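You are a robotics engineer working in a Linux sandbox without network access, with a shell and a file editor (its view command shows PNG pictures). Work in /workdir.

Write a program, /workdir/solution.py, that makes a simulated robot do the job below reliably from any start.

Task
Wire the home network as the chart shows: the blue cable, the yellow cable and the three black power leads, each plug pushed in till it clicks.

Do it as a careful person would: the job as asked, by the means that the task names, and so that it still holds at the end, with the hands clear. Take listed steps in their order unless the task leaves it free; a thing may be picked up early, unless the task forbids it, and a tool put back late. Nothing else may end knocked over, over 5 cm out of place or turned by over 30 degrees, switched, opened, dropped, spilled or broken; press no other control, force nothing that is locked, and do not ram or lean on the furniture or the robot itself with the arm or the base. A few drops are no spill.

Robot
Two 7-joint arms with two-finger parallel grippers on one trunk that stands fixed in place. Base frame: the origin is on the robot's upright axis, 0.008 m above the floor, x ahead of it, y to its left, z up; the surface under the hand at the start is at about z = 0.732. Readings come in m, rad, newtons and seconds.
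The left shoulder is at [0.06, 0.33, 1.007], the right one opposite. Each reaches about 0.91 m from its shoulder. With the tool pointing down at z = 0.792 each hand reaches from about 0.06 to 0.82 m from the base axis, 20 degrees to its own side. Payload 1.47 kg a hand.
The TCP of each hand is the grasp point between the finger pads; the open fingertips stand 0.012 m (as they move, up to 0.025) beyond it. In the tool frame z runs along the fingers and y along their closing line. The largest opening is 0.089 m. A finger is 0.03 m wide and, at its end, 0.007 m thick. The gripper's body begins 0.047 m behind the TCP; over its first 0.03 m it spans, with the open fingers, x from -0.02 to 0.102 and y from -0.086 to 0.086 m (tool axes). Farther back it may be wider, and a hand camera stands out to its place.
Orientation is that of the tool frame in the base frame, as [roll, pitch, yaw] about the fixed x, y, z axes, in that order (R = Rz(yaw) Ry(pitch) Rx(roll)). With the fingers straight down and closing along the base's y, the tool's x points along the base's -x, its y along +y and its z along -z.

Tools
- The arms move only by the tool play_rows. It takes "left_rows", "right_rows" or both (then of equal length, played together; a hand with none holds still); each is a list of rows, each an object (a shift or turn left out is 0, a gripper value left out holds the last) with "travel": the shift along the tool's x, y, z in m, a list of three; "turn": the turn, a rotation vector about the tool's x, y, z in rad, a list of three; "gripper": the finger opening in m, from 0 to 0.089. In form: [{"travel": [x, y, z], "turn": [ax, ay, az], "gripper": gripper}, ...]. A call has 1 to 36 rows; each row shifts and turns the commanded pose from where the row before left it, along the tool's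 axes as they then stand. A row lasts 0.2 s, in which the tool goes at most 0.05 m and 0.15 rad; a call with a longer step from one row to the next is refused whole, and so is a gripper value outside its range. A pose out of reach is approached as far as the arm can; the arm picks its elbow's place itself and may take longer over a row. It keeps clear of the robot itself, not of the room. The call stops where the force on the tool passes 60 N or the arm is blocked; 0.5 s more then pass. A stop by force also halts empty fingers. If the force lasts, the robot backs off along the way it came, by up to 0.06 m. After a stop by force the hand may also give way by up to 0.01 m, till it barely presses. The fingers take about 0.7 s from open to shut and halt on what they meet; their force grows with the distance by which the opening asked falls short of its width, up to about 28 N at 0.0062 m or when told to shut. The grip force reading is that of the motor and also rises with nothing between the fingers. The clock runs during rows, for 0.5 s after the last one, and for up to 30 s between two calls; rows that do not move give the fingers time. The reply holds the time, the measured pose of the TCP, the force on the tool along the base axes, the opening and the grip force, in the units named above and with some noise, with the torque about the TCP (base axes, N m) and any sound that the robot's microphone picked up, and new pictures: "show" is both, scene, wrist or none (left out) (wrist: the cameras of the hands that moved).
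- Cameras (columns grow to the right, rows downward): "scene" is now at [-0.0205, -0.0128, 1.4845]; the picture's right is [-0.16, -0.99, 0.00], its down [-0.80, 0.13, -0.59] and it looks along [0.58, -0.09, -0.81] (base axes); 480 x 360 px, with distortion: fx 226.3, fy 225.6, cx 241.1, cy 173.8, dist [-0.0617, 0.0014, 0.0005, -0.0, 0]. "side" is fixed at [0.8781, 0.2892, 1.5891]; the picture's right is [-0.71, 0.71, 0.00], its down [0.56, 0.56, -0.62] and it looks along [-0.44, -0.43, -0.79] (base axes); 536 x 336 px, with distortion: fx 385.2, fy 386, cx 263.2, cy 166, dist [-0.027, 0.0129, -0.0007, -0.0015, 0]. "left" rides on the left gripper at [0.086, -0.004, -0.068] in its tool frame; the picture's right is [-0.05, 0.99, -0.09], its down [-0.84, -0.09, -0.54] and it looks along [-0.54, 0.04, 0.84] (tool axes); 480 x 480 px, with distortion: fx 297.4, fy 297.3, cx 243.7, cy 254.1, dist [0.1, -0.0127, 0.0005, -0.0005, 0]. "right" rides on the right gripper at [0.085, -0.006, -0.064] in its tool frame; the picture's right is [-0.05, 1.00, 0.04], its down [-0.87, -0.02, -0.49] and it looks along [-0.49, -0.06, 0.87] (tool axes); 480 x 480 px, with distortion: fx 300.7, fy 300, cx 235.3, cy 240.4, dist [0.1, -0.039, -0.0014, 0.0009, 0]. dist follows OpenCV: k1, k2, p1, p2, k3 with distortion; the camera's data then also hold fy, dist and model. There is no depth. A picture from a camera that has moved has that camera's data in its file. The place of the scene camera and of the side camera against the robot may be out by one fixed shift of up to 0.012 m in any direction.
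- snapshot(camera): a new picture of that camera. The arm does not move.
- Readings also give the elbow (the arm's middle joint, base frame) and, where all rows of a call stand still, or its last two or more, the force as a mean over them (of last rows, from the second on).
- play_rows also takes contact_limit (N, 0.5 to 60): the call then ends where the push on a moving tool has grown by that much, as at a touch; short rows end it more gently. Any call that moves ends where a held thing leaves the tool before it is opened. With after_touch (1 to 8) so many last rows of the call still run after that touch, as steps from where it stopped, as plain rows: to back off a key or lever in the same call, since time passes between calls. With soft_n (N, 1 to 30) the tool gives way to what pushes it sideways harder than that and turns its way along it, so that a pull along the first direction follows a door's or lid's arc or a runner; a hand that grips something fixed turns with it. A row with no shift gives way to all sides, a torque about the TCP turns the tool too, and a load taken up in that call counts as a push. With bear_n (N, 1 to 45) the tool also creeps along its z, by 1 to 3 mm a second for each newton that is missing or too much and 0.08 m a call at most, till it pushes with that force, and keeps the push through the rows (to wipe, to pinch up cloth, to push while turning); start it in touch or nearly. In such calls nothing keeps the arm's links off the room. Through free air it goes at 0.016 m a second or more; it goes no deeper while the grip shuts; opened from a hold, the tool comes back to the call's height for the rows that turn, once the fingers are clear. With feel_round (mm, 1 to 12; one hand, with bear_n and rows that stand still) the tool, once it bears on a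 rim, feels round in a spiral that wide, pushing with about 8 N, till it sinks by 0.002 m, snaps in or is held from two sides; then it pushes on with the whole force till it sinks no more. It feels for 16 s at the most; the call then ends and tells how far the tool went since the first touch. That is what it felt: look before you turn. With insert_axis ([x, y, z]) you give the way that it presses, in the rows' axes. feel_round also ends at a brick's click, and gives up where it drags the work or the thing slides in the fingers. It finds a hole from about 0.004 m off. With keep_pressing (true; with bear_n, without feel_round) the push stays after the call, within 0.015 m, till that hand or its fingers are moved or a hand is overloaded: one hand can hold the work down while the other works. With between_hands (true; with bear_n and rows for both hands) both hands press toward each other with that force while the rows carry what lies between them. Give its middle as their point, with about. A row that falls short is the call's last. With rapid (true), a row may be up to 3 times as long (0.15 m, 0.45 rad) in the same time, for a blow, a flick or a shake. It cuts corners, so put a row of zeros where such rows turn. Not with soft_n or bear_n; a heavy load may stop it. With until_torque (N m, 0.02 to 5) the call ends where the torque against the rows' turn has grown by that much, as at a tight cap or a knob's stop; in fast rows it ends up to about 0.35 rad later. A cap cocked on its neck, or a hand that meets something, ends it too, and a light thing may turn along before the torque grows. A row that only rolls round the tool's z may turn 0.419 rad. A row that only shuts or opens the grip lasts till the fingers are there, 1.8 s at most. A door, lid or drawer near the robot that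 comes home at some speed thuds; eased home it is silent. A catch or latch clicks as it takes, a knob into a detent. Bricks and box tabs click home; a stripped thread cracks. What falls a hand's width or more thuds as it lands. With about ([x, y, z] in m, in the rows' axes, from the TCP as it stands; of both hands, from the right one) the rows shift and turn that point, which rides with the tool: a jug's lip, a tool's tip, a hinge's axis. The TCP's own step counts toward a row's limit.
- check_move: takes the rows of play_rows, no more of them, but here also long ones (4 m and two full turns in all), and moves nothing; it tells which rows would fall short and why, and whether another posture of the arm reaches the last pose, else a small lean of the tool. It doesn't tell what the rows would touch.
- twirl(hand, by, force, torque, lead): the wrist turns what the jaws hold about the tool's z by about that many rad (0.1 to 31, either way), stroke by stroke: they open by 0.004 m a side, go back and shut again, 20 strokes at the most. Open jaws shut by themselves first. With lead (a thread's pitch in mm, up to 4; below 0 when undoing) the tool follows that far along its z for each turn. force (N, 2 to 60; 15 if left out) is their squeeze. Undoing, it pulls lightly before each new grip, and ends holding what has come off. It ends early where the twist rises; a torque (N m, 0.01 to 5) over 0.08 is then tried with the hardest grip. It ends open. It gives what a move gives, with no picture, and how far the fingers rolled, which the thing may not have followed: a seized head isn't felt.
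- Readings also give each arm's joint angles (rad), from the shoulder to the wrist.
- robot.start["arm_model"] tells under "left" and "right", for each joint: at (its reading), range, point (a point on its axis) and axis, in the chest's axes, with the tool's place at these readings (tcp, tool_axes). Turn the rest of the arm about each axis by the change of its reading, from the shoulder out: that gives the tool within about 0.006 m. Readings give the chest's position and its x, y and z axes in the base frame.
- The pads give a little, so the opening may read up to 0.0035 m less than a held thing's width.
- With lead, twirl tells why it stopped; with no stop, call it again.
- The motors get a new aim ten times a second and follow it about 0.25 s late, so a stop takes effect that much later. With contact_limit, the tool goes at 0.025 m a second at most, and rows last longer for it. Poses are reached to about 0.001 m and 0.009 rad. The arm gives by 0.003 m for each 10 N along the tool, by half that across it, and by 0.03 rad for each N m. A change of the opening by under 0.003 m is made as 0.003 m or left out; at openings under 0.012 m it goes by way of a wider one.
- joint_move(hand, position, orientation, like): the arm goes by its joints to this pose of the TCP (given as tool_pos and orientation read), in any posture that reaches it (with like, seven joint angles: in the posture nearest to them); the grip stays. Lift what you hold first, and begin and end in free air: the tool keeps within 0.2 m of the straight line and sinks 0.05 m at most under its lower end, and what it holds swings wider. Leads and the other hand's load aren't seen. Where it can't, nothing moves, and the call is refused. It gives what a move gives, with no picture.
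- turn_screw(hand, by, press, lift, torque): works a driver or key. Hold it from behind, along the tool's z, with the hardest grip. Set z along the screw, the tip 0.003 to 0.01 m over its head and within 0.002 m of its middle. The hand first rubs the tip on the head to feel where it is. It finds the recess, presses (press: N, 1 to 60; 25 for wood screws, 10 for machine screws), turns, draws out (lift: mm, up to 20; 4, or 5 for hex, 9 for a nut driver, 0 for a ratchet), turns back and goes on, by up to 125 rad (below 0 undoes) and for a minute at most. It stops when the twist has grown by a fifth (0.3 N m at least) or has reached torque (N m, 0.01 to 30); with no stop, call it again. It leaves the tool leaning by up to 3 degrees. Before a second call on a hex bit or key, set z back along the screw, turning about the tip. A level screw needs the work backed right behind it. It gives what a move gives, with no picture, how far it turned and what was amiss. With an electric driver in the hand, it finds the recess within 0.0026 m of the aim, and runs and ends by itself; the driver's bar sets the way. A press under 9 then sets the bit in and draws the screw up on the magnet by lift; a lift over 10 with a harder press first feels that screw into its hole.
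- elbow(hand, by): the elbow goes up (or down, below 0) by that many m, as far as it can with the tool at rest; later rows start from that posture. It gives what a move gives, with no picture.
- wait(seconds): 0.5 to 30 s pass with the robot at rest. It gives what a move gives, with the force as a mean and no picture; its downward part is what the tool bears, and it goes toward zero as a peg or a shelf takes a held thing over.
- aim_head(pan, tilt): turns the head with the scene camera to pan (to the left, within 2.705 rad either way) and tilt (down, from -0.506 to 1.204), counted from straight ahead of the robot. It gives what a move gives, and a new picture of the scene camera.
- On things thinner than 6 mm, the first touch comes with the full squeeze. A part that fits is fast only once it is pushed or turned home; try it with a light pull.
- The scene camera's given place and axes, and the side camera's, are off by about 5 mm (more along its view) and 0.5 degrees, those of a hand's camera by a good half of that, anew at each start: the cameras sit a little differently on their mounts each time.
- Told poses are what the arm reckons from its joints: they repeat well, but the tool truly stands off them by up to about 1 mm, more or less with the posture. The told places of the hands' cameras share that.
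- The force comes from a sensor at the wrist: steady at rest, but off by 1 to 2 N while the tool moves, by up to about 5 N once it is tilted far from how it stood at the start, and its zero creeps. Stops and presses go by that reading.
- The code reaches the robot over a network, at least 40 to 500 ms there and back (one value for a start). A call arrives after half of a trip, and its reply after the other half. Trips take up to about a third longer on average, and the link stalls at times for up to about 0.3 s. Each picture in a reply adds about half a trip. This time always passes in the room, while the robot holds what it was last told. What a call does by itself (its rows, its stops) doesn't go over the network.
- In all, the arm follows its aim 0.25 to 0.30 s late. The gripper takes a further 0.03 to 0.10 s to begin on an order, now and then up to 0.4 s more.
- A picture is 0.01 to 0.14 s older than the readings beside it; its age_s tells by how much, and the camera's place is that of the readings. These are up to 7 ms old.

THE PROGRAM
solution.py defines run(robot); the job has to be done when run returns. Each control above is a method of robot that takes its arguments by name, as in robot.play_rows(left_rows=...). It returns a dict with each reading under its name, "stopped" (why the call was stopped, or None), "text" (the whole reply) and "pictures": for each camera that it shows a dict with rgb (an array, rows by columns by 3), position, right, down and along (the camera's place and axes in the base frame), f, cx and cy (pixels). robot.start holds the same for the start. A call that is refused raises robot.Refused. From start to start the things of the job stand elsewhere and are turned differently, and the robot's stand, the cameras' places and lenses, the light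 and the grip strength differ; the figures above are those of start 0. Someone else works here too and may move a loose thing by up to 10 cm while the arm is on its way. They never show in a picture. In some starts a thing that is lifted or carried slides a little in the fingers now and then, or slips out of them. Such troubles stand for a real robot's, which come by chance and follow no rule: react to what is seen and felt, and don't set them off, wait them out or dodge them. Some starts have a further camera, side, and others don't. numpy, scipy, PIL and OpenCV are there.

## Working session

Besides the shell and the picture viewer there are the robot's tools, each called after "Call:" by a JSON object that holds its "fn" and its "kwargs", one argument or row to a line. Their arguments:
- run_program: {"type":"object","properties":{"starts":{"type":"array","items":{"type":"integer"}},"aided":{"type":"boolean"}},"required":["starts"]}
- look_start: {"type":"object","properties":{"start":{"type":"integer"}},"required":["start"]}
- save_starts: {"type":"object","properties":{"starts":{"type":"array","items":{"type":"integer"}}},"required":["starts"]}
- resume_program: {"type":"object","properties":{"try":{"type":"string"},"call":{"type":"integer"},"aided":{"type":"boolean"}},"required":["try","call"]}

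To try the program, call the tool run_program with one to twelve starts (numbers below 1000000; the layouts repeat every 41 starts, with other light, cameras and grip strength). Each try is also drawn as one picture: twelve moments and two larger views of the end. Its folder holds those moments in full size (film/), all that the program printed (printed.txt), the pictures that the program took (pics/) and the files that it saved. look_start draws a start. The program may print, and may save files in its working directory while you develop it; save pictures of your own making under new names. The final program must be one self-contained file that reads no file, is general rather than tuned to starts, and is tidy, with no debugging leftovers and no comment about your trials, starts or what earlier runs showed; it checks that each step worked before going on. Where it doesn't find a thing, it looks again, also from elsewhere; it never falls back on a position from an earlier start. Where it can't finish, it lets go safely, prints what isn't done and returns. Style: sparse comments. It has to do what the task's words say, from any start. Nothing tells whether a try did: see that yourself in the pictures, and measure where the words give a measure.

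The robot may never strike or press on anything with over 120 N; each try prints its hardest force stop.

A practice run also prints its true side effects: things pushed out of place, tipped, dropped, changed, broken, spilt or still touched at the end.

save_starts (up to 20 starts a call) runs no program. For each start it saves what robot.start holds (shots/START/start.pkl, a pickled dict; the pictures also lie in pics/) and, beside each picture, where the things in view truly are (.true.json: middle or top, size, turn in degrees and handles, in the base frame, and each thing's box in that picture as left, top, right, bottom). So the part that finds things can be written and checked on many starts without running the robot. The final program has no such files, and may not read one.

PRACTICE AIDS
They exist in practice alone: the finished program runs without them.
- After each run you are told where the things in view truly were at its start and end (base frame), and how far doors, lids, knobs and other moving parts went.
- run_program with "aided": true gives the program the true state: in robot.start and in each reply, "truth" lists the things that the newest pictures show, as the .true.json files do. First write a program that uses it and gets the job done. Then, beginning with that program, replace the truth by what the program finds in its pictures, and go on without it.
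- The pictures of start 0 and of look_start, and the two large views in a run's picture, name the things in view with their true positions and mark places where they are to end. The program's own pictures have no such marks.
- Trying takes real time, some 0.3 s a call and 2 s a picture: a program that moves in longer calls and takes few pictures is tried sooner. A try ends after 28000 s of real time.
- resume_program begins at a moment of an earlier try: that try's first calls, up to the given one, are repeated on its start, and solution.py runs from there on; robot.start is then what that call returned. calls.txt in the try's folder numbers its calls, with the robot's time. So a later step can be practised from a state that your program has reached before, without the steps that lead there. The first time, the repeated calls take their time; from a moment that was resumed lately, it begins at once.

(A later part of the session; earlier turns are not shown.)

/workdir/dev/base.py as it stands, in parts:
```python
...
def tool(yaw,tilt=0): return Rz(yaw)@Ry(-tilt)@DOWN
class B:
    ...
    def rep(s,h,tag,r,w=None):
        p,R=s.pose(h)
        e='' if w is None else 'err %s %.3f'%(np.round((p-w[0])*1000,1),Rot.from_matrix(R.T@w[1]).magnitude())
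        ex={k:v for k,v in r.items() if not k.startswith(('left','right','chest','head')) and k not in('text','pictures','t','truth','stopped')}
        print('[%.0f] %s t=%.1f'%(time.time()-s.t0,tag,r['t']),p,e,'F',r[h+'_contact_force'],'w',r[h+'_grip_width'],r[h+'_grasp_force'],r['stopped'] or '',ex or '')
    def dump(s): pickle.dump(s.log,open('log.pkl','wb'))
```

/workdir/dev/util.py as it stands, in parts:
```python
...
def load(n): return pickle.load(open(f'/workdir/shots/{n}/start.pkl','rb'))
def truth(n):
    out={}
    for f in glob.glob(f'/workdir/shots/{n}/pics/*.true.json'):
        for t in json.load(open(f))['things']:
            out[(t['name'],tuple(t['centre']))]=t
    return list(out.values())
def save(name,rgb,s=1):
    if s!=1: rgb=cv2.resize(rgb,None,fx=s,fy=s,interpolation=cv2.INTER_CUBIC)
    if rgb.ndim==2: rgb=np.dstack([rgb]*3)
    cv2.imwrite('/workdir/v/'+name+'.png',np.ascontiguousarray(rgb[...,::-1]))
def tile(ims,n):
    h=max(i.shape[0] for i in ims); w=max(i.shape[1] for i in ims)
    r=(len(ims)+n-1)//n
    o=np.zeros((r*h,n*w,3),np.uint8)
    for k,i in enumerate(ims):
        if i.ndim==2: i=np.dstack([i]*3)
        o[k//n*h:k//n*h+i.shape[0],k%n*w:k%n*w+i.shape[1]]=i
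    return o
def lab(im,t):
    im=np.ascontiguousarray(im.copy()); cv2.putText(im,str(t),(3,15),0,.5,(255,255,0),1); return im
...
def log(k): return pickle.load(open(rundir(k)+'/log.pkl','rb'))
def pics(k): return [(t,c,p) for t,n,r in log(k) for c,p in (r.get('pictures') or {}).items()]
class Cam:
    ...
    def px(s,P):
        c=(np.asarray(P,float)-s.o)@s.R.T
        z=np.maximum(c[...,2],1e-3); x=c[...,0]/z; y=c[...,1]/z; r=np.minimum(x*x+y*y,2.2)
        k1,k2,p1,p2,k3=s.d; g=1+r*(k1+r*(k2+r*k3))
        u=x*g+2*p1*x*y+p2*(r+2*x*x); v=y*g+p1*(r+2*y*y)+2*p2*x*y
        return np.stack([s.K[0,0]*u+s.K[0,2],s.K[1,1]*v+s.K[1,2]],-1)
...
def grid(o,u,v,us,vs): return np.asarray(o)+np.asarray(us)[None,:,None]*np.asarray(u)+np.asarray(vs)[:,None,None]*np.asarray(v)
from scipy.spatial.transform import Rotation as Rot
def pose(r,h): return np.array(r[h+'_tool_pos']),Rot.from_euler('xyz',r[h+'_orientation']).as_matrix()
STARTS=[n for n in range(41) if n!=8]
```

View /workdir/v/a.png

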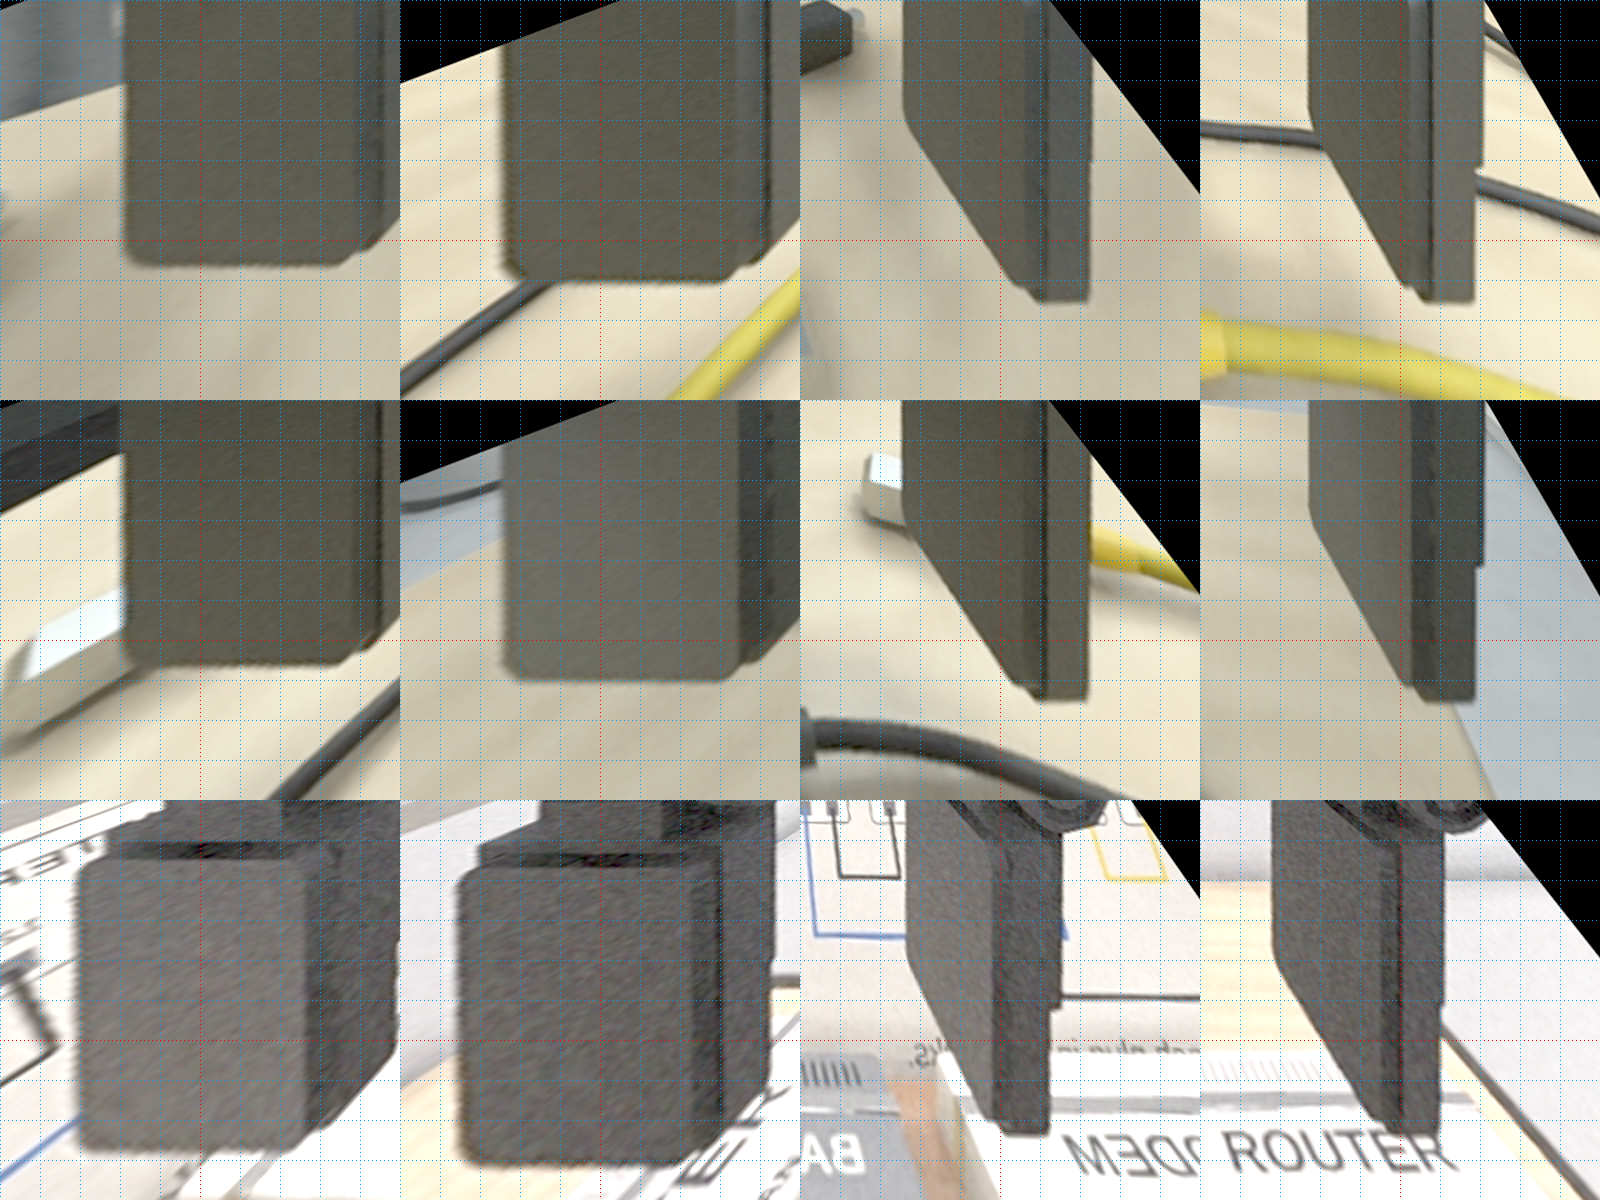

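```bash
cd /workdir/dev; cat > t_fing.py <<'E'
from util import *
import itertools,time
from scipy.optimize import least_squares
def pick(img,uv):
    uv=np.asarray(uv,np.float32); sh=uv.shape[:-1]; m=uv.reshape(-1,sh[-1],2)
    return cv2.remap(img,m,None,cv2.INTER_LINEAR).reshape(sh+img.shape[2:])
def edges(w,zt,m):
    P=[];N=[];T=[];K=[]
    for sg in (1,-1):
        y=w/2
        for k,(a,b,o,n) in enumerate((((m[0],y,zt-.02),(m[0],y,zt-.005),(-1,0,0),10),((-.011,y,zt+m[1]),(.011,y,zt+m[1]),(0,0,1),14),
                        ((.015,y+.003,zt+m[2]),(.015,y+.006,zt+m[2]),(0,0,1),6),((.015,y+m[3],zt-.015),(.015,y+m[3],zt-.003),(0,1,0),12))):
            f=np.array([1,sg,1])
            for q in np.linspace(a,b,n): P.append(q*f);N.append(np.array(o)*f);T.append((np.array(b)-a)*f);K.append(k)
    return np.array(P),np.array(N),np.array(T),np.array(K)
def fit(r,h,m,zt=.012):
    c=Cam(r['pictures'][h]);p,R=pose(r,h);w=r[h+'_grip_width']
    P,N,T,K=edges(w,zt,m);W=P@R.T+p
    u=c.px(W);t=c.px(W+.01*T@R.T)-u;n=t[:,::-1]*[1,-1];n/=np.linalg.norm(n,axis=1)[:,None]
    n*=np.sign(((c.px(W+1e-4*N@R.T)-u)*n).sum(1))[:,None]
    g=c.rgb.astype(np.float32).mean(2); lg=cv2.GaussianBlur(np.log(g+10),(0,0),1)
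    D=np.array(list(itertools.product(np.arange(-9,9.1,.75),np.arange(-9,9.1,.75),np.arange(-18,18.1,1.5))))*.001@c.R
    U=c.px(W[None]-D[:,None]); s=np.clip(pick(lg,U+2*n)-pick(lg,U-2*n),-.5,.5).mean(1)
    d=D[s.argmax()]
    ts=np.arange(-4,4.01,.25)
    for it in range(2):
        u=c.px(W-d); pr=pick(cv2.GaussianBlur(g,(0,0),.7),u[:,None]+ts[None,:,None]*n[:,None])
        gr=np.maximum(np.gradient(pr,axis=1),0)**3; off=(gr*ts).sum(1)/(gr.sum(1)+1e-9); wt=np.clip((pr[:,-1]-pr[:,0])/30,0,1)
        tg=u+off[:,None]*n
        f=lambda d:((c.px(W-d*.001)-tg)*n).sum(1)*wt
        o=least_squares(f,d*1000,loss='cauchy',f_scale=.4);d=o.x*.001
    return c.R@d*1000,R.T@d*1000,s.max(),[np.median(o.fun[(K==k)&(wt>.9)]) if ((K==k)&(wt>.9)).any() else 0 for k in range(4)],np.median(np.abs(o.fun))
np.set_printoptions(precision=2,suppress=True,linewidth=200)
if __name__=='__main__':
  for m in ([-.015,-.0005,-.0005,.007],[-.015,-.0005,0,.007],[-.015,-.0005,0,.0075]):
    A=[np.hstack(fit(load(n),h,m)) for n in STARTS for h in('left','right')]
    A=np.array(A);print(m,np.mean(A,0),np.median(A,0),A.std(0),A.min(0),A.max(0),sep='\n')
    for t,n,r in log(4)[4:9]+log(5)[:20]:
        if 'left' in (r.get('pictures') or {}):
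            w=r['left_grip_width']; zt=np.interp(w,[0,.015,.026,.045,.089],[.0242,.0248,.0245,.0233,.012])
            print(t,w,np.hstack(fit(r,'left',m,zt)))
E
python3 t_fing.py
```

```text
[-0.015, -0.0005, -0.0005, 0.007]
[-0.28 -0.59 -0.06  0.51 -0.25  0.23  0.48 -0.21 -0.19  1.33 -0.2   0.21]
[-0.48 -0.56 -0.32  0.37 -0.4   0.26  0.49 -0.2  -0.09  1.46 -0.17  0.2 ]
[1.8  1.9  3.14 2.2  1.8  2.95 0.03 0.19 0.26 0.68 0.14 0.07]
[-4.57 -4.45 -5.89 -4.69 -4.43 -4.67  0.4  -0.67 -1.12 -1.84 -0.72  0.1 ]
[4.06 6.19 8.94 6.04 4.29 8.9  0.5  0.4  0.09 2.39 0.01 0.49]
e 0.0889 [-0.78 -0.43  8.45 -4.18 -0.37  7.39  0.38 -0.25 -0.05  2.14 -0.15  0.13]
f 0.0889 [-1.06 -0.94  8.98 -4.03 -0.57  8.13  0.46 -0.43 -1.78  0.18 -0.21  0.31]
g 0.0889 [-1.07 -0.25  8.28 -4.24 -0.68  7.16  0.47 -0.37 -0.06  2.08 -0.23  0.21]
h 0.0889 [-0.88 -0.24  8.08 -4.15 -0.49  6.98  0.49 -0.41 -0.05  2.11 -0.17  0.27]
i 0.0889 [-0.98 -0.3   8.36 -4.24 -0.58  7.25  0.49 -0.34 -0.04  2.11 -0.16  0.18]
up 0.0 [-0.84 -2.51 -7.54  6.25 -0.94 -4.89  0.31  0.    0.    0.01  0.    0.06]
up 0.0147 [-0.95 -0.67  9.96 -4.8  -0.45  8.79  0.44  0.28  0.54 -0.03  0.1   0.23]
up 0.026 [-1.05 -0.72  8.69 -4.06 -0.59  7.76  0.41  0.06 -0.18  0.04 -0.05  0.13]
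up 0.0449 [-1.06 -1.05  8.87 -3.9  -0.57  8.09  0.41 -0.03 -0.23  0.11 -0.14  0.15]
up 0.0889 [-0.93 -0.36  8.02 -4.01 -0.55  6.99  0.49 -0.39 -0.05  1.97 -0.2   0.2 ]
[-0.015, -0.0005, 0, 0.007]
[-0.28 -0.61 -0.01  0.49 -0.25  0.29  0.48 -0.23 -0.3   2.16 -0.17  0.23]
[-0.47 -0.55 -0.21  0.35 -0.41  0.23  0.49 -0.22 -0.06  2.43 -0.15  0.22]
[1.8  1.89 3.26 2.19 1.8  3.08 0.03 0.19 0.62 0.88 0.11 0.08]
[-4.6  -4.44 -5.97 -4.7  -4.45 -4.71  0.39 -0.68 -2.58  0.08 -0.65  0.09]
[4.06 6.21 9.44 6.03 4.29 8.89 0.5  0.42 0.21 3.58 0.03 0.52]
e 0.0889 [-0.78 -0.42  8.45 -4.19 -0.37  7.38  0.36 -0.26 -0.03  3.13 -0.17  0.12]
f 0.0889 [-0.95 -0.44  8.22 -4.04 -0.54  7.21  0.46 -0.41 -0.05  3.14 -0.13  0.26]
g 0.0889 [-1.07 -0.23  8.28 -4.25 -0.68  7.15  0.47 -0.4  -0.05  3.1  -0.2   0.19]
h 0.0889 [-0.88 -0.23  8.09 -4.16 -0.5   6.98  0.49 -0.42 -0.03  3.13 -0.14  0.24]
i 0.0889 [-0.98 -0.29  8.36 -4.24 -0.58  7.25  0.49 -0.35 -0.02  3.08 -0.14  0.16]
up 0.0 [-0.88 -2.78 -7.11  6.24 -0.94 -4.38  0.31  0.    0.    0.01  0.    0.07]
up 0.0147 [-0.98 -0.94 10.39 -4.81 -0.44  9.29  0.44  0.31  0.47 -0.01  0.1   0.29]
up 0.026 [-1.1  -0.99  9.11 -4.06 -0.59  8.27  0.41  0.06 -0.31  0.04 -0.05  0.14]
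up 0.0449 [-1.1  -1.31  9.28 -3.89 -0.57  8.57  0.41 -0.09 -0.55  0.11 -0.13  0.16]
up 0.0889 [-0.93 -0.34  8.02 -4.03 -0.55  6.98  0.49 -0.41 -0.03  3.06 -0.14  0.2 ]
[-0.015, -0.0005, 0, 0.0075]
[-0.29 -1.09 -0.37  1.09 -0.25  0.22  0.48  0.44 -0.2   1.13  0.03  0.23]
[-0.5  -1.04 -0.56  0.97 -0.42  0.16  0.49  0.4  -0.09  1.22  0.02  0.22]
[1.81 1.9  3.13 2.22 1.82 2.94 0.03 0.21 0.24 0.62 0.06 0.1 ]
[-4.54 -5.   -6.34 -4.16 -4.42 -4.66  0.39 -0.05 -1.11 -0.76 -0.08  0.09]
[4.05 5.75 8.33 6.68 4.31 8.88 0.5  1.46 0.12 2.56 0.31 0.61]
e 0.0889 [-0.78 -0.9   8.15 -3.63 -0.34  7.39  0.37  0.34 -0.04  1.92 -0.14  0.13]
f 0.0889 [-1.   -0.88  7.92 -3.51 -0.57  7.21  0.46  0.28 -0.12  2.05  0.09  0.22]
g 0.0889 [-1.11 -0.68  8.   -3.73 -0.69  7.16  0.48  0.29 -0.08  1.98 -0.    0.2 ]
h 0.0889 [-0.92 -0.69  7.8  -3.61 -0.51  6.99  0.5   0.3  -0.05  1.9   0.04  0.23]
i 0.0889 [-1.03 -0.76  8.07 -3.69 -0.59  7.26  0.49  0.38 -0.05  1.88  0.07  0.18]
up 0.0 [ -0.88  -3.64 -15.89  11.74  -1.24 -11.27   0.31   0.     0.     0.01   0.     0.06]
up 0.0147 [-0.8  -1.14  8.65 -3.71 -0.31  7.93  0.43  0.29  0.41 -0.08  0.84  0.29]
up 0.026 [-1.09 -1.23  6.71 -2.56 -0.67  6.38  0.4   0.57  0.4  -0.02  0.09  0.14]
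up 0.0449 [-1.07 -1.5   7.73 -2.9  -0.59  7.38  0.41  0.59  0.2   0.04  0.02  0.18]
up 0.0889 [-0.99 -0.81  7.75 -3.48 -0.57  7.02  0.49  0.26 -0.06  1.78  0.02  0.22]
```

```bash
cd /workdir/dev; cat > p1_cam.py <<'E'
"""Wires the home network as its chart shows."""
import itertools
from dataclasses import dataclass, field

import cv2
import numpy as np
from scipy import ndimage
from scipy.optimize import least_squares
from scipy.spatial.transform import Rotation

HANDS = ('left', 'right')
SIDE = {'left': 1, 'right': -1}
UP = np.array([0.0, 0.0, 1.0])
OPEN = 0.089


# ---------------------------------------------------------------- geometry

def unit(v):
    return v / (np.linalg.norm(v, axis=-1, keepdims=True) + 1e-12)


def wrap(a):
    return (a + np.pi) % (2 * np.pi) - np.pi


def heading(yaw):
    return np.stack([np.cos(yaw), np.sin(yaw), np.zeros_like(yaw)], -1)


def turn(vector):
    return Rotation.from_rotvec(vector).as_matrix()


def tool_axes(yaw, tilt=0.0):
    """Fingers down, leaning by tilt toward the heading yaw, with the camera behind them."""
    return turn([0, 0, yaw]) @ turn([0, -tilt, 0]) @ np.diag([-1.0, 1.0, -1.0])


def tool_pose(reading, hand):
    return (np.array(reading[hand + '_tool_pos'], float),
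            Rotation.from_euler('xyz', reading[hand + '_orientation']).as_matrix())


def tip_reach(opening):
    return np.interp(opening, [0, 0.015, 0.026, 0.045, 0.07, OPEN], [0.0243, 0.0248, 0.0245, 0.0233, 0.0185, 0.012])


def span(reach, step):
    n = int(round(reach / step))
    return np.arange(-n, n + 1) * step


def lattice(*axes):
    return np.stack(np.meshgrid(*axes, indexing='ij'), -1).reshape(-1, len(axes))


def climb(score, start, steps, rounds):
    """Maximises score, which rates many parameter rows at once, on ever finer grids."""
    best, steps = np.array(start, float), np.array(steps, float)
    moves = lattice(*[[0, -1, 1] if s else [0] for s in steps])
    value = -np.inf
    for _ in range(rounds):
        for _ in range(6):
            values = score(best + moves * steps)
            k = int(values.argmax())
            best, value = best + moves[k] * steps, float(values[k])
            if k == 0:
                break
        steps = steps / 2
    return best, value


def placed(points, poses):
    """Points under poses given as rows of x, y, z, yaw."""
    c, s = np.cos(poses[:, 3:4]), np.sin(poses[:, 3:4])
    x, y, z = np.moveaxis(points, -1, 0)
    return np.stack([poses[:, :1] + c * x - s * y, poses[:, 1:2] + s * x + c * y, poses[:, 2:3] + z], -1)


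def disc(radius):
    r = span(np.floor(radius), 1)
    return (np.hypot(r[:, None], r[None]) <= radius).astype(np.uint8)


def blur(image, sigma):
    return cv2.GaussianBlur(image, (0, 0), sigma)


# ---------------------------------------------------------------- cameras

def read_pixels(image, uv, outside=0.0):
    uv = np.asarray(uv, np.float32)
    flat = uv.reshape(-1, 2)
    rows = np.pad(flat, ((0, -len(flat) % 1024), (0, 0))).reshape(-1, 1024, 2)
    got = cv2.remap(image, rows, None, cv2.INTER_LINEAR, borderValue=(outside,) * 4)
    return got.reshape((-1,) + image.shape[2:])[:len(flat)].reshape(uv.shape[:-1] + image.shape[2:])


class View:
    """A hand camera's picture. shift corrects the camera's told place, in tool axes."""

    def __init__(self, reading, hand, shift=(0, 0, 0)):
        picture = reading['pictures'][hand]
        self.hand = hand
        self.tcp, self.tool = tool_pose(reading, hand)
        self.opening = reading[hand + '_grip_width']
        self.rgb = np.asarray(picture['rgb'], np.float32)
        self.grey = self.rgb.mean(2)
        self.eye = np.array(picture['position'], float) + self.tool @ np.array(shift, float)
        u, _, vt = np.linalg.svd(np.array([picture[k] for k in ('right', 'down', 'along')], float))
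        self.axes = u @ vt
        self.focal = picture['f'], picture.get('fy', picture['f'])
        self.centre = picture['cx'], picture['cy']
        self.dist = [float(k) for k in picture.get('dist', np.zeros(5))]
        self.clear = self._beside_fingers()

    def pixel(self, points):
        c = (np.asarray(points) - self.eye) @ self.axes.T
        depth = np.maximum(c[..., 2], 0.002)
        x, y = c[..., 0] / depth, c[..., 1] / depth
        shrink = np.minimum(1, 1.6 / np.maximum(np.hypot(x, y), 1e-6))
        x, y = x * shrink, y * shrink
        r = x * x + y * y
        k1, k2, p1, p2, k3 = self.dist
        gain = 1 + r * (k1 + r * (k2 + r * k3))
        u = (x * gain + 2 * p1 * x * y + p2 * (r + 2 * x * x)) / shrink
        v = (y * gain + 2 * p2 * x * y + p1 * (r + 2 * y * y)) / shrink
        return np.stack([self.focal[0] * u + self.centre[0], self.focal[1] * v + self.centre[1]], -1)

    def _beside_fingers(self):
        mask = np.ones(self.grey.shape, np.uint8)
        y, z = self.opening / 2, tip_reach(self.opening)
        for side in (1, -1):
            for box in (([-0.0175, 0.0175], [y - 0.001, y + 0.010], [z - 0.04, z + 0.001]),
                        ([-0.0185, 0.0185], [y + 0.001, y + 0.017], [z - 0.04, z - 0.011]),
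                        ([-0.02, 0.02], [y - 0.004, y + 0.03], [z - 0.055, z - 0.036]),
                        ([-0.02, 0.02], [0.0, 0.09], [z - 0.085, z - 0.055])):
                corners = np.clip(self.pixel((lattice(*box) * [1, side, 1]) @ self.tool.T + self.tcp), -2e4, 2e4)
                cv2.fillConvexPoly(mask, cv2.convexHull(corners.astype(np.int32)), 0)
        return mask.astype(bool)

    def masked(self, image):
        clear = self.clear if image.ndim == 2 else self.clear[..., None]
        return np.where(clear, image, np.nan).astype(np.float32)

    def brightness(self, sigma):
        return self.masked(np.log(blur(self.grey, sigma) + 12))

    def at(self, image, points):
        return read_pixels(image, self.pixel(points), np.nan)


def finger_edges(opening):
    """Points on the fingers' outline in the tool frame, with the outline's tangents and outward directions."""
    y, z = opening / 2, tip_reach(opening)
    edges = (((-0.0152, y, z - 0.02), (-0.0152, y, z - 0.005), (-1, 0, 0), 10),
             ((-0.011, y, z - 0.0005), (0.011, y, z - 0.0005), (0, 0, 1), 14),
             ((0.015, y + 0.003, z - 0.0011), (0.015, y + 0.006, z - 0.0011), (0, 0, 1), 5),
             ((0.015, y + 0.0071, z - 0.015), (0.015, y + 0.0071, z - 0.003), (0, 1, 0), 12))
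    rows = [np.array([p, np.subtract(b, a), out]) * [1, side, 1]
            for side in (1, -1) for a, b, out, n in edges for p in np.linspace(a, b, n)]
    return np.moveaxis(np.array(rows), 1, 0)


def camera_shift(view):
    """How far the camera truly sits from its told place, going by the open fingers; and the fit's quality."""
    points, tangent, outward = finger_edges(view.opening) @ view.tool.T
    points = points + view.tcp
    uv = view.pixel(points)
    normal = unit((view.pixel(points + 0.01 * tangent) - uv)[:, ::-1] * [1, -1])
    normal *= np.sign(((view.pixel(points + 1e-4 * outward) - uv) * normal).sum(1))[:, None]
    light = np.log(blur(view.grey, 1) + 10)
    shifts = lattice(span(0.009, 0.00075), span(0.009, 0.00075), span(0.018, 0.0015)) @ view.axes
    uv = view.pixel(points - shifts[:, None])
    contrast = np.clip(read_pixels(light, uv + 2 * normal) - read_pixels(light, uv - 2 * normal), -0.5, 0.5)
    shift = shifts[contrast.mean(1).argmax()]
    across, soft = span(4, 0.25), blur(view.grey, 0.7)
    for _ in range(2):
        uv = view.pixel(points - shift)
        profile = read_pixels(soft, uv[:, None] + across[:, None] * normal[:, None])
        slope = np.maximum(np.gradient(profile, axis=1), 0) ** 3
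        found = uv + ((slope * across).sum(1) / (slope.sum(1) + 1e-9))[:, None] * normal
        weight = np.clip((profile[:, -1] - profile[:, 0]) / 30, 0, 1)
        fit = least_squares(lambda mm: ((view.pixel(points - mm / 1000) - found) * normal).sum(1) * weight,
                            shift * 1000, loss='cauchy', f_scale=0.4)
        shift = fit.x / 1000
    return shift, float(np.mean((np.abs(fit.fun) < 0.8) & (weight > 0.4)))
E
cat > p2_row.py <<'E'


# ---------------------------------------------------------------- the row of devices

# Row frame: origin at the first socket, x into the devices, y to the left, z up.
SOCKET_Y = -0.001 * np.array([0, 60, 151, 195, 239, 287, 381, 427, 473, 572, 616, 654, 692])
SOCKET_ROUND = np.array([1, 0, 0, 0, 0, 1, 1, 1, 1, 1, 0, 0, 0], bool)
SOCKET_DEVICE = np.array([0, 0, 1, 1, 1, 1, 2, 2, 2, 3, 3, 3, 3])
DEVICE_Y = -0.001 * np.array([[-30, 98], [123, 312], [353, 503], [548, 717]])
SOCKET_HEIGHT = 0.045
DEVICE_TOP = 0.026


def body_pairs():
    """Pairs of points of which the first looks brighter: the white devices against their surroundings."""
    tv, modem, battery, router = DEVICE_Y
    pairs = []
    for white, other in ((modem, tv), (router, battery)):
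        for y, far in zip(np.linspace(white[0] - 0.015, white[1] + 0.015, 5),
                          np.linspace(other[0] - 0.015, other[1] + 0.015, 5)):
            pairs += [((0, y, 0.012), (-0.005, y, -0.03)), ((0, y, 0.005), (0, far, 0.005)),
                      ((0.03, y, DEVICE_TOP), (0.03, far, DEVICE_TOP))]
        for y, out in ((white[0], 1), (white[1], -1)):
            pairs += [((x, y - out * 0.012, z), (x, y + out * 0.035, z)) for x, z in ((0, 0), (0.03, DEVICE_TOP))]
    pairs += [((-0.03, y, -SOCKET_HEIGHT), (-0.005, y, -0.03)) for y in np.linspace(0.02, -0.71, 14)]
    return np.array(pairs)


def socket_pairs(index, margin):
    """Pairs of points across the rim of a socket's dark hole."""
    if SOCKET_ROUND[index]:
        out = heading(np.arange(12) * np.pi / 6)[:, :2]
        rim = 0.0033 * out
    else:
        out = np.repeat([[1, 0], [-1, 0], [0, 1], [0, -1]], 3, 0)
        rim = (out + out[:, ::-1] * np.tile([-0.6, 0, 0.6], 4)[:, None]) * [0.0066, 0.0049]
    pairs = np.stack([rim + margin * out, rim - margin * out], 1) + [SOCKET_Y[index], 0]
    return np.pad(pairs, ((0, 0), (0, 0), (1, 0)))


def contrast(views, images, pairs, poses, cap):
    """For each pose and pair: the capped contrast summed over the views, and how many views show it."""
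    points = placed(pairs.reshape(-1, 3), poses)
    total, count = 0, 0
    for view, image in zip(views, images):
        values = view.at(image, points)
        step = np.clip(values[:, 0::2] - values[:, 1::2], -cap, cap) / cap
        total, count = total + np.nan_to_num(step), count + np.isfinite(step)
    return total, count


def pair_score(views, sigma, pairs, cap):
    images = [v.brightness(sigma) for v in views]

    def score(poses):
        total, count = contrast(views, images, pairs, poses, cap)
        return (total / np.maximum(count, 1)).mean(1)
    return score


def find_row(views):
    """The row's pose (x, y, z, yaw) from distant views, and how well its sockets match."""
    bodies = pair_score(views, 3.0, body_pairs(), 0.6)
    poses = lattice(np.arange(0.42, 0.9, 0.012), span(0.32, 0.02), [0.785], span(0.42, 0.03))
    poses[:, :3] -= heading(poses[:, 3] + np.pi / 2) * SOCKET_Y[-1] / 2
    values = np.concatenate([bodies(part) for part in np.array_split(poses, 16)])
    holes = pair_score(views, 0.8, np.concatenate([socket_pairs(i, 0.0025) for i in range(len(SOCKET_Y))]), 0.5)

    def both(p):
        return holes(p) + 0.5 * bodies(p)
    found = []
    for k in np.argsort(-values)[:3]:
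        rough, _ = climb(bodies, poses[k], [0.006, 0.01, 0, 0.015], 2)
        near = lattice(span(0.018, 0.003), span(0.024, 0.004), span(0.008, 0.008), span(0.03, 0.01))
        near[:, 0] += near[:, 3] * SOCKET_Y[-1] / 2 - near[:, 2]
        near = rough + near
        for j in np.argsort(-both(near))[:4]:
            found.append(climb(both, near[j], [0.002, 0.002, 0.002, 0.005], 3))
    pose = max(found, key=lambda f: f[1])[0]
    return pose, float(holes(pose[None])[0])
E
cat > mk.sh <<'E'
cd /workdir/dev; cat p[0-9]_*.py > src.py
E
sh mk.sh; cat > t_row.py <<'E'
from util import *
from src import *
import time
np.set_printoptions(precision=3,suppress=True,linewidth=200)
ims=[];out={}
for n in STARTS:
    r=load(n);V=[];q=[];sh={}
    t=time.time()
    for h in HANDS:
        s,g=camera_shift(View(r,h));V.append(View(r,h,s));q.append(g);sh[h]=s
    t1=time.time()
    p,s=find_row(V);out[n]=(sh,p)
    tz=np.median([t['foot_top_z'][0] for t in truth(n) if 'plug' in t['name']])
    print(n,np.array(q),p,'%.2f h=%.4f'%(s,p[2]-tz),'%.1f %.1f'%(t1-t,time.time()-t1))
    G=grid([0,0,0],[0,-1,0],[0,0,1],np.arange(-.06,.74,.00085),np.arange(.025,-.016,-.00085))
    W=placed(G.reshape(-1,3),p[None]).reshape(G.shape)
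    a=[v.at(v.masked(v.rgb),W) for v in V]
    a[0][:,470:]=np.where(np.isnan(a[1][:,470:]),a[0][:,470:],a[1][:,470:]);a=np.nan_to_num(np.where(np.isnan(a[0]),a[1],a[0])).astype(np.uint8)
    for y in SOCKET_Y: cv2.circle(a,(int(round((.06-y)/.00085)),29),1,(255,0,0),-1)
    ims.append(lab(a,n))
save('a',tile(ims,2));pickle.dump(out,open('rows.pkl','wb'))
E
python3 t_row.py
```

```text
0 [0.793 0.915] [ 0.646  0.201  0.777 -0.101] 0.64 h=0.0445 0.3 1.0
1 [0.915 0.756] [0.5   0.231 0.794 0.014] 0.38 h=0.0610 0.2 1.0
2 [0.768 0.951] [0.587 0.31  0.799 0.061] 0.67 h=0.0515 0.2 1.0
3 [0.951 0.963] [0.538 0.227 0.787 0.01 ] 0.49 h=0.0375 0.2 1.0
4 [0.963 0.829] [ 0.538  0.187  0.795 -0.035] 0.53 h=0.0480 0.2 0.9
5 [0.963 0.963] [0.514 0.349 0.78  0.114] 0.67 h=0.0435 0.2 1.1
6 [0.72 0.89] [0.563 0.366 0.789 0.037] 0.37 h=0.0410 0.2 1.0
7 [0.841 0.939] [0.543 0.352 0.801 0.11 ] 0.36 h=0.0550 0.2 1.1
9 [0.902 0.902] [0.553 0.42  0.792 0.081] 0.39 h=0.0445 0.2 1.1
10 [0.951 0.756] [0.684 0.278 0.775 0.026] 0.51 h=0.0430 0.2 1.1
11 [0.768 0.902] [ 0.693  0.306  0.788 -0.067] 0.40 h=0.0440 0.2 1.1
12 [0.927 0.866] [0.535 0.316 0.793 0.116] 0.72 h=0.0460 0.2 1.0
13 [0.988 0.927] [ 0.574  0.209  0.776 -0.097] 0.59 h=0.0365 0.2 1.1
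14 [0.963 0.927] [ 0.604  0.249  0.779 -0.07 ] 0.61 h=0.0425 0.2 1.0
15 [0.951 0.939] [0.582 0.334 0.794 0.087] 0.44 h=0.0500 0.2 1.1
16 [0.902 0.976] [0.548 0.359 0.788 0.015] 0.37 h=0.0485 0.2 1.0
17 [0.866 0.927] [ 0.714  0.278  0.77  -0.087] 0.52 h=0.0360 0.2 1.0
18 [0.951 0.902] [ 0.587  0.284  0.786 -0.102] 0.62 h=0.0455 0.2 1.1
19 [0.878 0.976] [ 0.524  0.232  0.779 -0.007] 0.42 h=0.0475 0.2 1.0
20 [0.707 0.866] [ 0.632  0.321  0.787 -0.087] 0.72 h=0.0480 0.2 1.1
21 [0.89  0.988] [ 0.608  0.241  0.777 -0.083] 0.41 h=0.0370 0.2 1.0
22 [0.866 0.939] [ 0.639  0.246  0.8   -0.104] 0.33 h=0.0515 0.2 1.1
23 [0.963 0.939] [0.542 0.312 0.797 0.11 ] 0.49 h=0.0490 0.2 1.1
24 [0.72  0.963] [ 0.651  0.232  0.79  -0.107] 0.64 h=0.0450 0.2 1.0
25 [0.866 0.866] [0.542 0.284 0.778 0.035] 0.46 h=0.0460 0.2 1.1
26 [0.915 0.902] [ 0.703  0.29   0.778 -0.071] 0.56 h=0.0480 0.2 1.0
27 [0.768 0.805] [0.519 0.43  0.8   0.084] 0.42 h=0.0590 0.2 1.2
28 [0.927 0.744] [ 0.603  0.278  0.787 -0.085] 0.69 h=0.0460 0.2 1.1
29 [0.988 1.   ] [0.509 0.287 0.798 0.106] 0.51 h=0.0655 0.3 1.1
30 [1.    0.988] [0.643 0.299 0.788 0.072] 0.71 h=0.0385 0.2 1.1
31 [0.89  0.963] [0.555 0.399 0.785 0.021] 0.43 h=0.0460 0.2 1.0
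32 [0.817 0.963] [ 0.589  0.208  0.78  -0.082] 0.44 h=0.0430 0.2 1.2
33 [0.927 0.89 ] [0.536 0.385 0.788 0.049] 0.76 h=0.0560 0.2 1.0
34 [0.756 0.854] [0.545 0.303 0.772 0.131] 0.32 h=0.0385 0.3 1.1
35 [0.878 0.915] [0.564 0.429 0.774 0.084] 0.60 h=0.0390 0.2 1.2
36 [0.963 0.902] [0.662 0.292 0.792 0.08 ] 0.61 h=0.0420 0.2 1.1
37 [0.878 0.902] [ 0.658  0.304  0.792 -0.026] 0.49 h=0.0455 0.2 1.1
38 [0.976 0.878] [ 0.596  0.28   0.79  -0.069] 0.46 h=0.0480 0.2 1.0
39 [0.951 0.89 ] [0.681 0.275 0.782 0.024] 0.58 h=0.0405 0.2 1.1
40 [0.768 0.89 ] [ 0.569  0.277  0.805 -0.074] 0.29 h=0.0570 0.2 1.2
```

View /workdir/v/a.png

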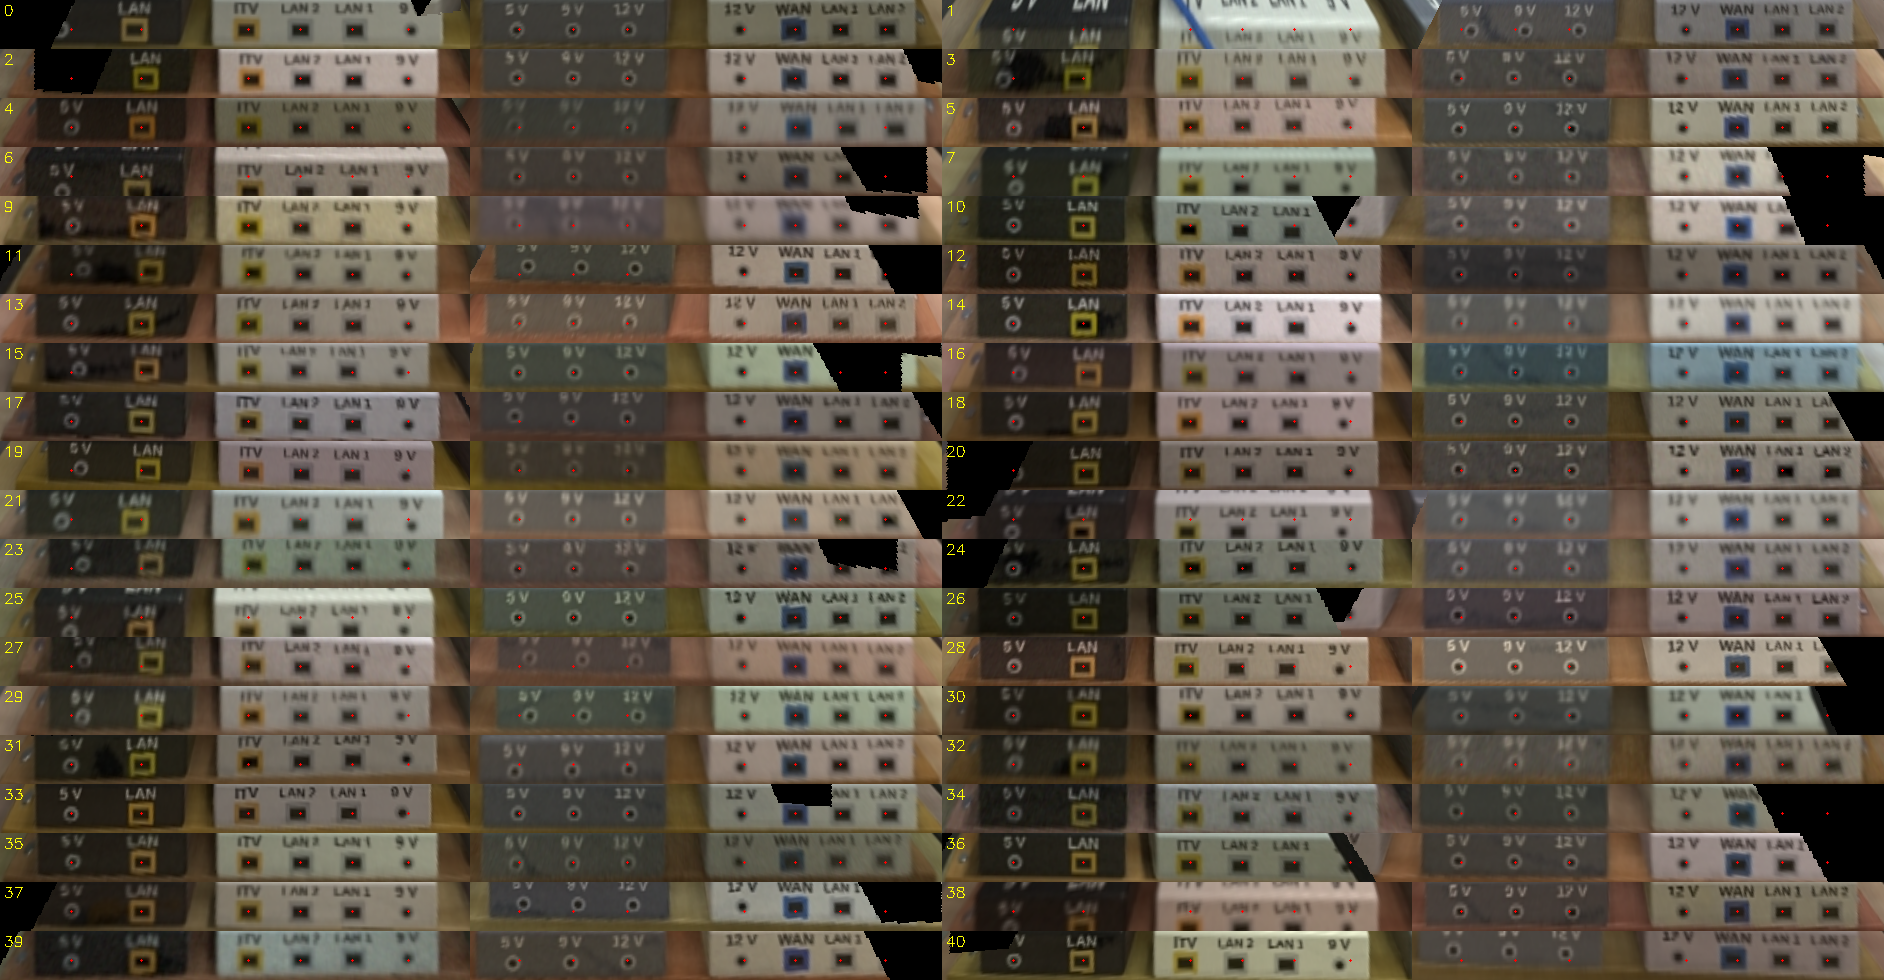

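```bash
cd /workdir/dev; cat > t_row2.py <<'E'
from util import *
from src import *
np.set_printoptions(precision=1,suppress=True,linewidth=200)
O=pickle.load(open('rows.pkl','rb'));A=[]
for n in STARTS:
    r=load(n);sh,p=O[n];V=[View(r,h,sh[h]) for h in HANDS]
    tz=np.median([t['foot_top_z'][0] for t in truth(n) if 'plug' in t['name']])
    res=[]
    for d in range(4):
        I=np.where(SOCKET_DEVICE==d)[0];yc=SOCKET_Y[I].mean()
        f=pair_score(V,.8,np.concatenate([socket_pairs(i,.002) for i in I])-[0,yc,0],.5)
        c=np.r_[placed(np.array([[0,yc,0]]),p[None])[0,0],p[3]];c[0]-=(tz+.045-c[2])*.7;c[2]=tz+.045
        near=c+lattice(span(.025,.002),span(.018,.002),[0],span(.06,.02))
        q,s=climb(f,near[f(near).argmax()],[.001,.001,0,.01],3);res.append(np.r_[q,s])
    res=np.array(res);u=unit(res[0,:2]-res[3,:2]);yaw=np.arctan2(-u[0],u[1])
    a=np.r_[(res[1:,:2]-res[0,:2])@u*1000,(res[1:3,:2]-res[0,:2])@[u[1],-u[0]]*1000,np.degrees(res[:,3]-yaw),res[:,4]*10];A.append(a)
    if n<16:print(n,a)
A=np.array(A);print(np.median(A,0),np.percentile(A,5,0),np.percentile(A,95,0),sep='\n')
E
python3 t_row2.py
```

```text
0 [-195.6 -404.3 -609.    -0.4   -0.1    0.7   -0.4    0.3   -0.4    5.1    9.5    3.6    8.2]
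1 [-198.2 -398.2 -617.   -20.5   23.    -2.2    1.6   -2.1    1.3    5.5    5.9    3.8    6.4]
2 [-187.  -394.7 -601.7   -0.1   -0.1    2.    -0.2    1.    -1.     4.6    7.6    2.6    7.2]
3 [-193.7 -400.7 -602.2    0.6   -0.2    0.5   -0.1    0.2   -0.4    6.1    6.8    4.4    8. ]
4 [-189.8 -392.6 -611.3   -0.    24.7    0.3    0.     3.9   -1.     7.7    8.3    2.5    4.2]
5 [-186.3 -396.4 -601.2    0.7   -0.7    0.7   -0.7    0.6   -0.1    6.9    7.6    3.7    9. ]
6 [-188.  -397.6 -600.9   -2.7    2.8   -1.    -0.8   -0.5   -1.7    7.9    4.5    2.4    5.7]
7 [-194.8 -431.1 -620.6  -15.    13.8   -6.9    2.7    2.1    0.1    4.8    3.7    1.8    3.4]
9 [-206.3 -415.3 -622.4    1.6   -1.8    0.8   -0.9   -1.8   -1.3    4.8    6.2    2.     4.7]
10 [-183.1 -397.  -601.9   -4.6    3.4   -1.5   -1.9   -0.3   -1.3    7.2    6.2    4.3    6.5]
11 [-199.6 -413.2 -616.3    2.     6.8    1.9   -1.1   -1.6   -2.5    4.1    6.9    7.4    5.4]
12 [-188.5 -397.5 -601.7    0.4    0.3    0.1   -0.1    1.6   -0.7    8.8    9.3    2.7    7.5]
13 [-201.5 -407.3 -614.9    1.2   -2.2    0.5   -1.    -1.7   -1.     4.3    7.8    2.8    7.5]
14 [-188.2 -392.  -602.2    0.6   -4.1   -0.8   -0.3   -0.2   -0.9    9.4    5.5    1.8    6.7]
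15 [-204.1 -409.2 -623.5    0.3    9.5    3.2   -0.1   -5.3   -1.6    4.4    7.9    1.8    4.6]
[-188.  -397.9 -602.7    0.4    1.3    0.1   -0.1   -0.2   -1.     5.5    6.7    2.6    6.5]
[-201.6 -413.3 -621.3  -15.1   -5.4   -5.6   -1.2   -1.9   -2.3    4.1    4.1    1.7    4.2]
[-183.1 -389.1 -599.4    2.3   23.1    4.1    2.3    2.2    0.8    8.7    9.1    5.8    8.2]
```

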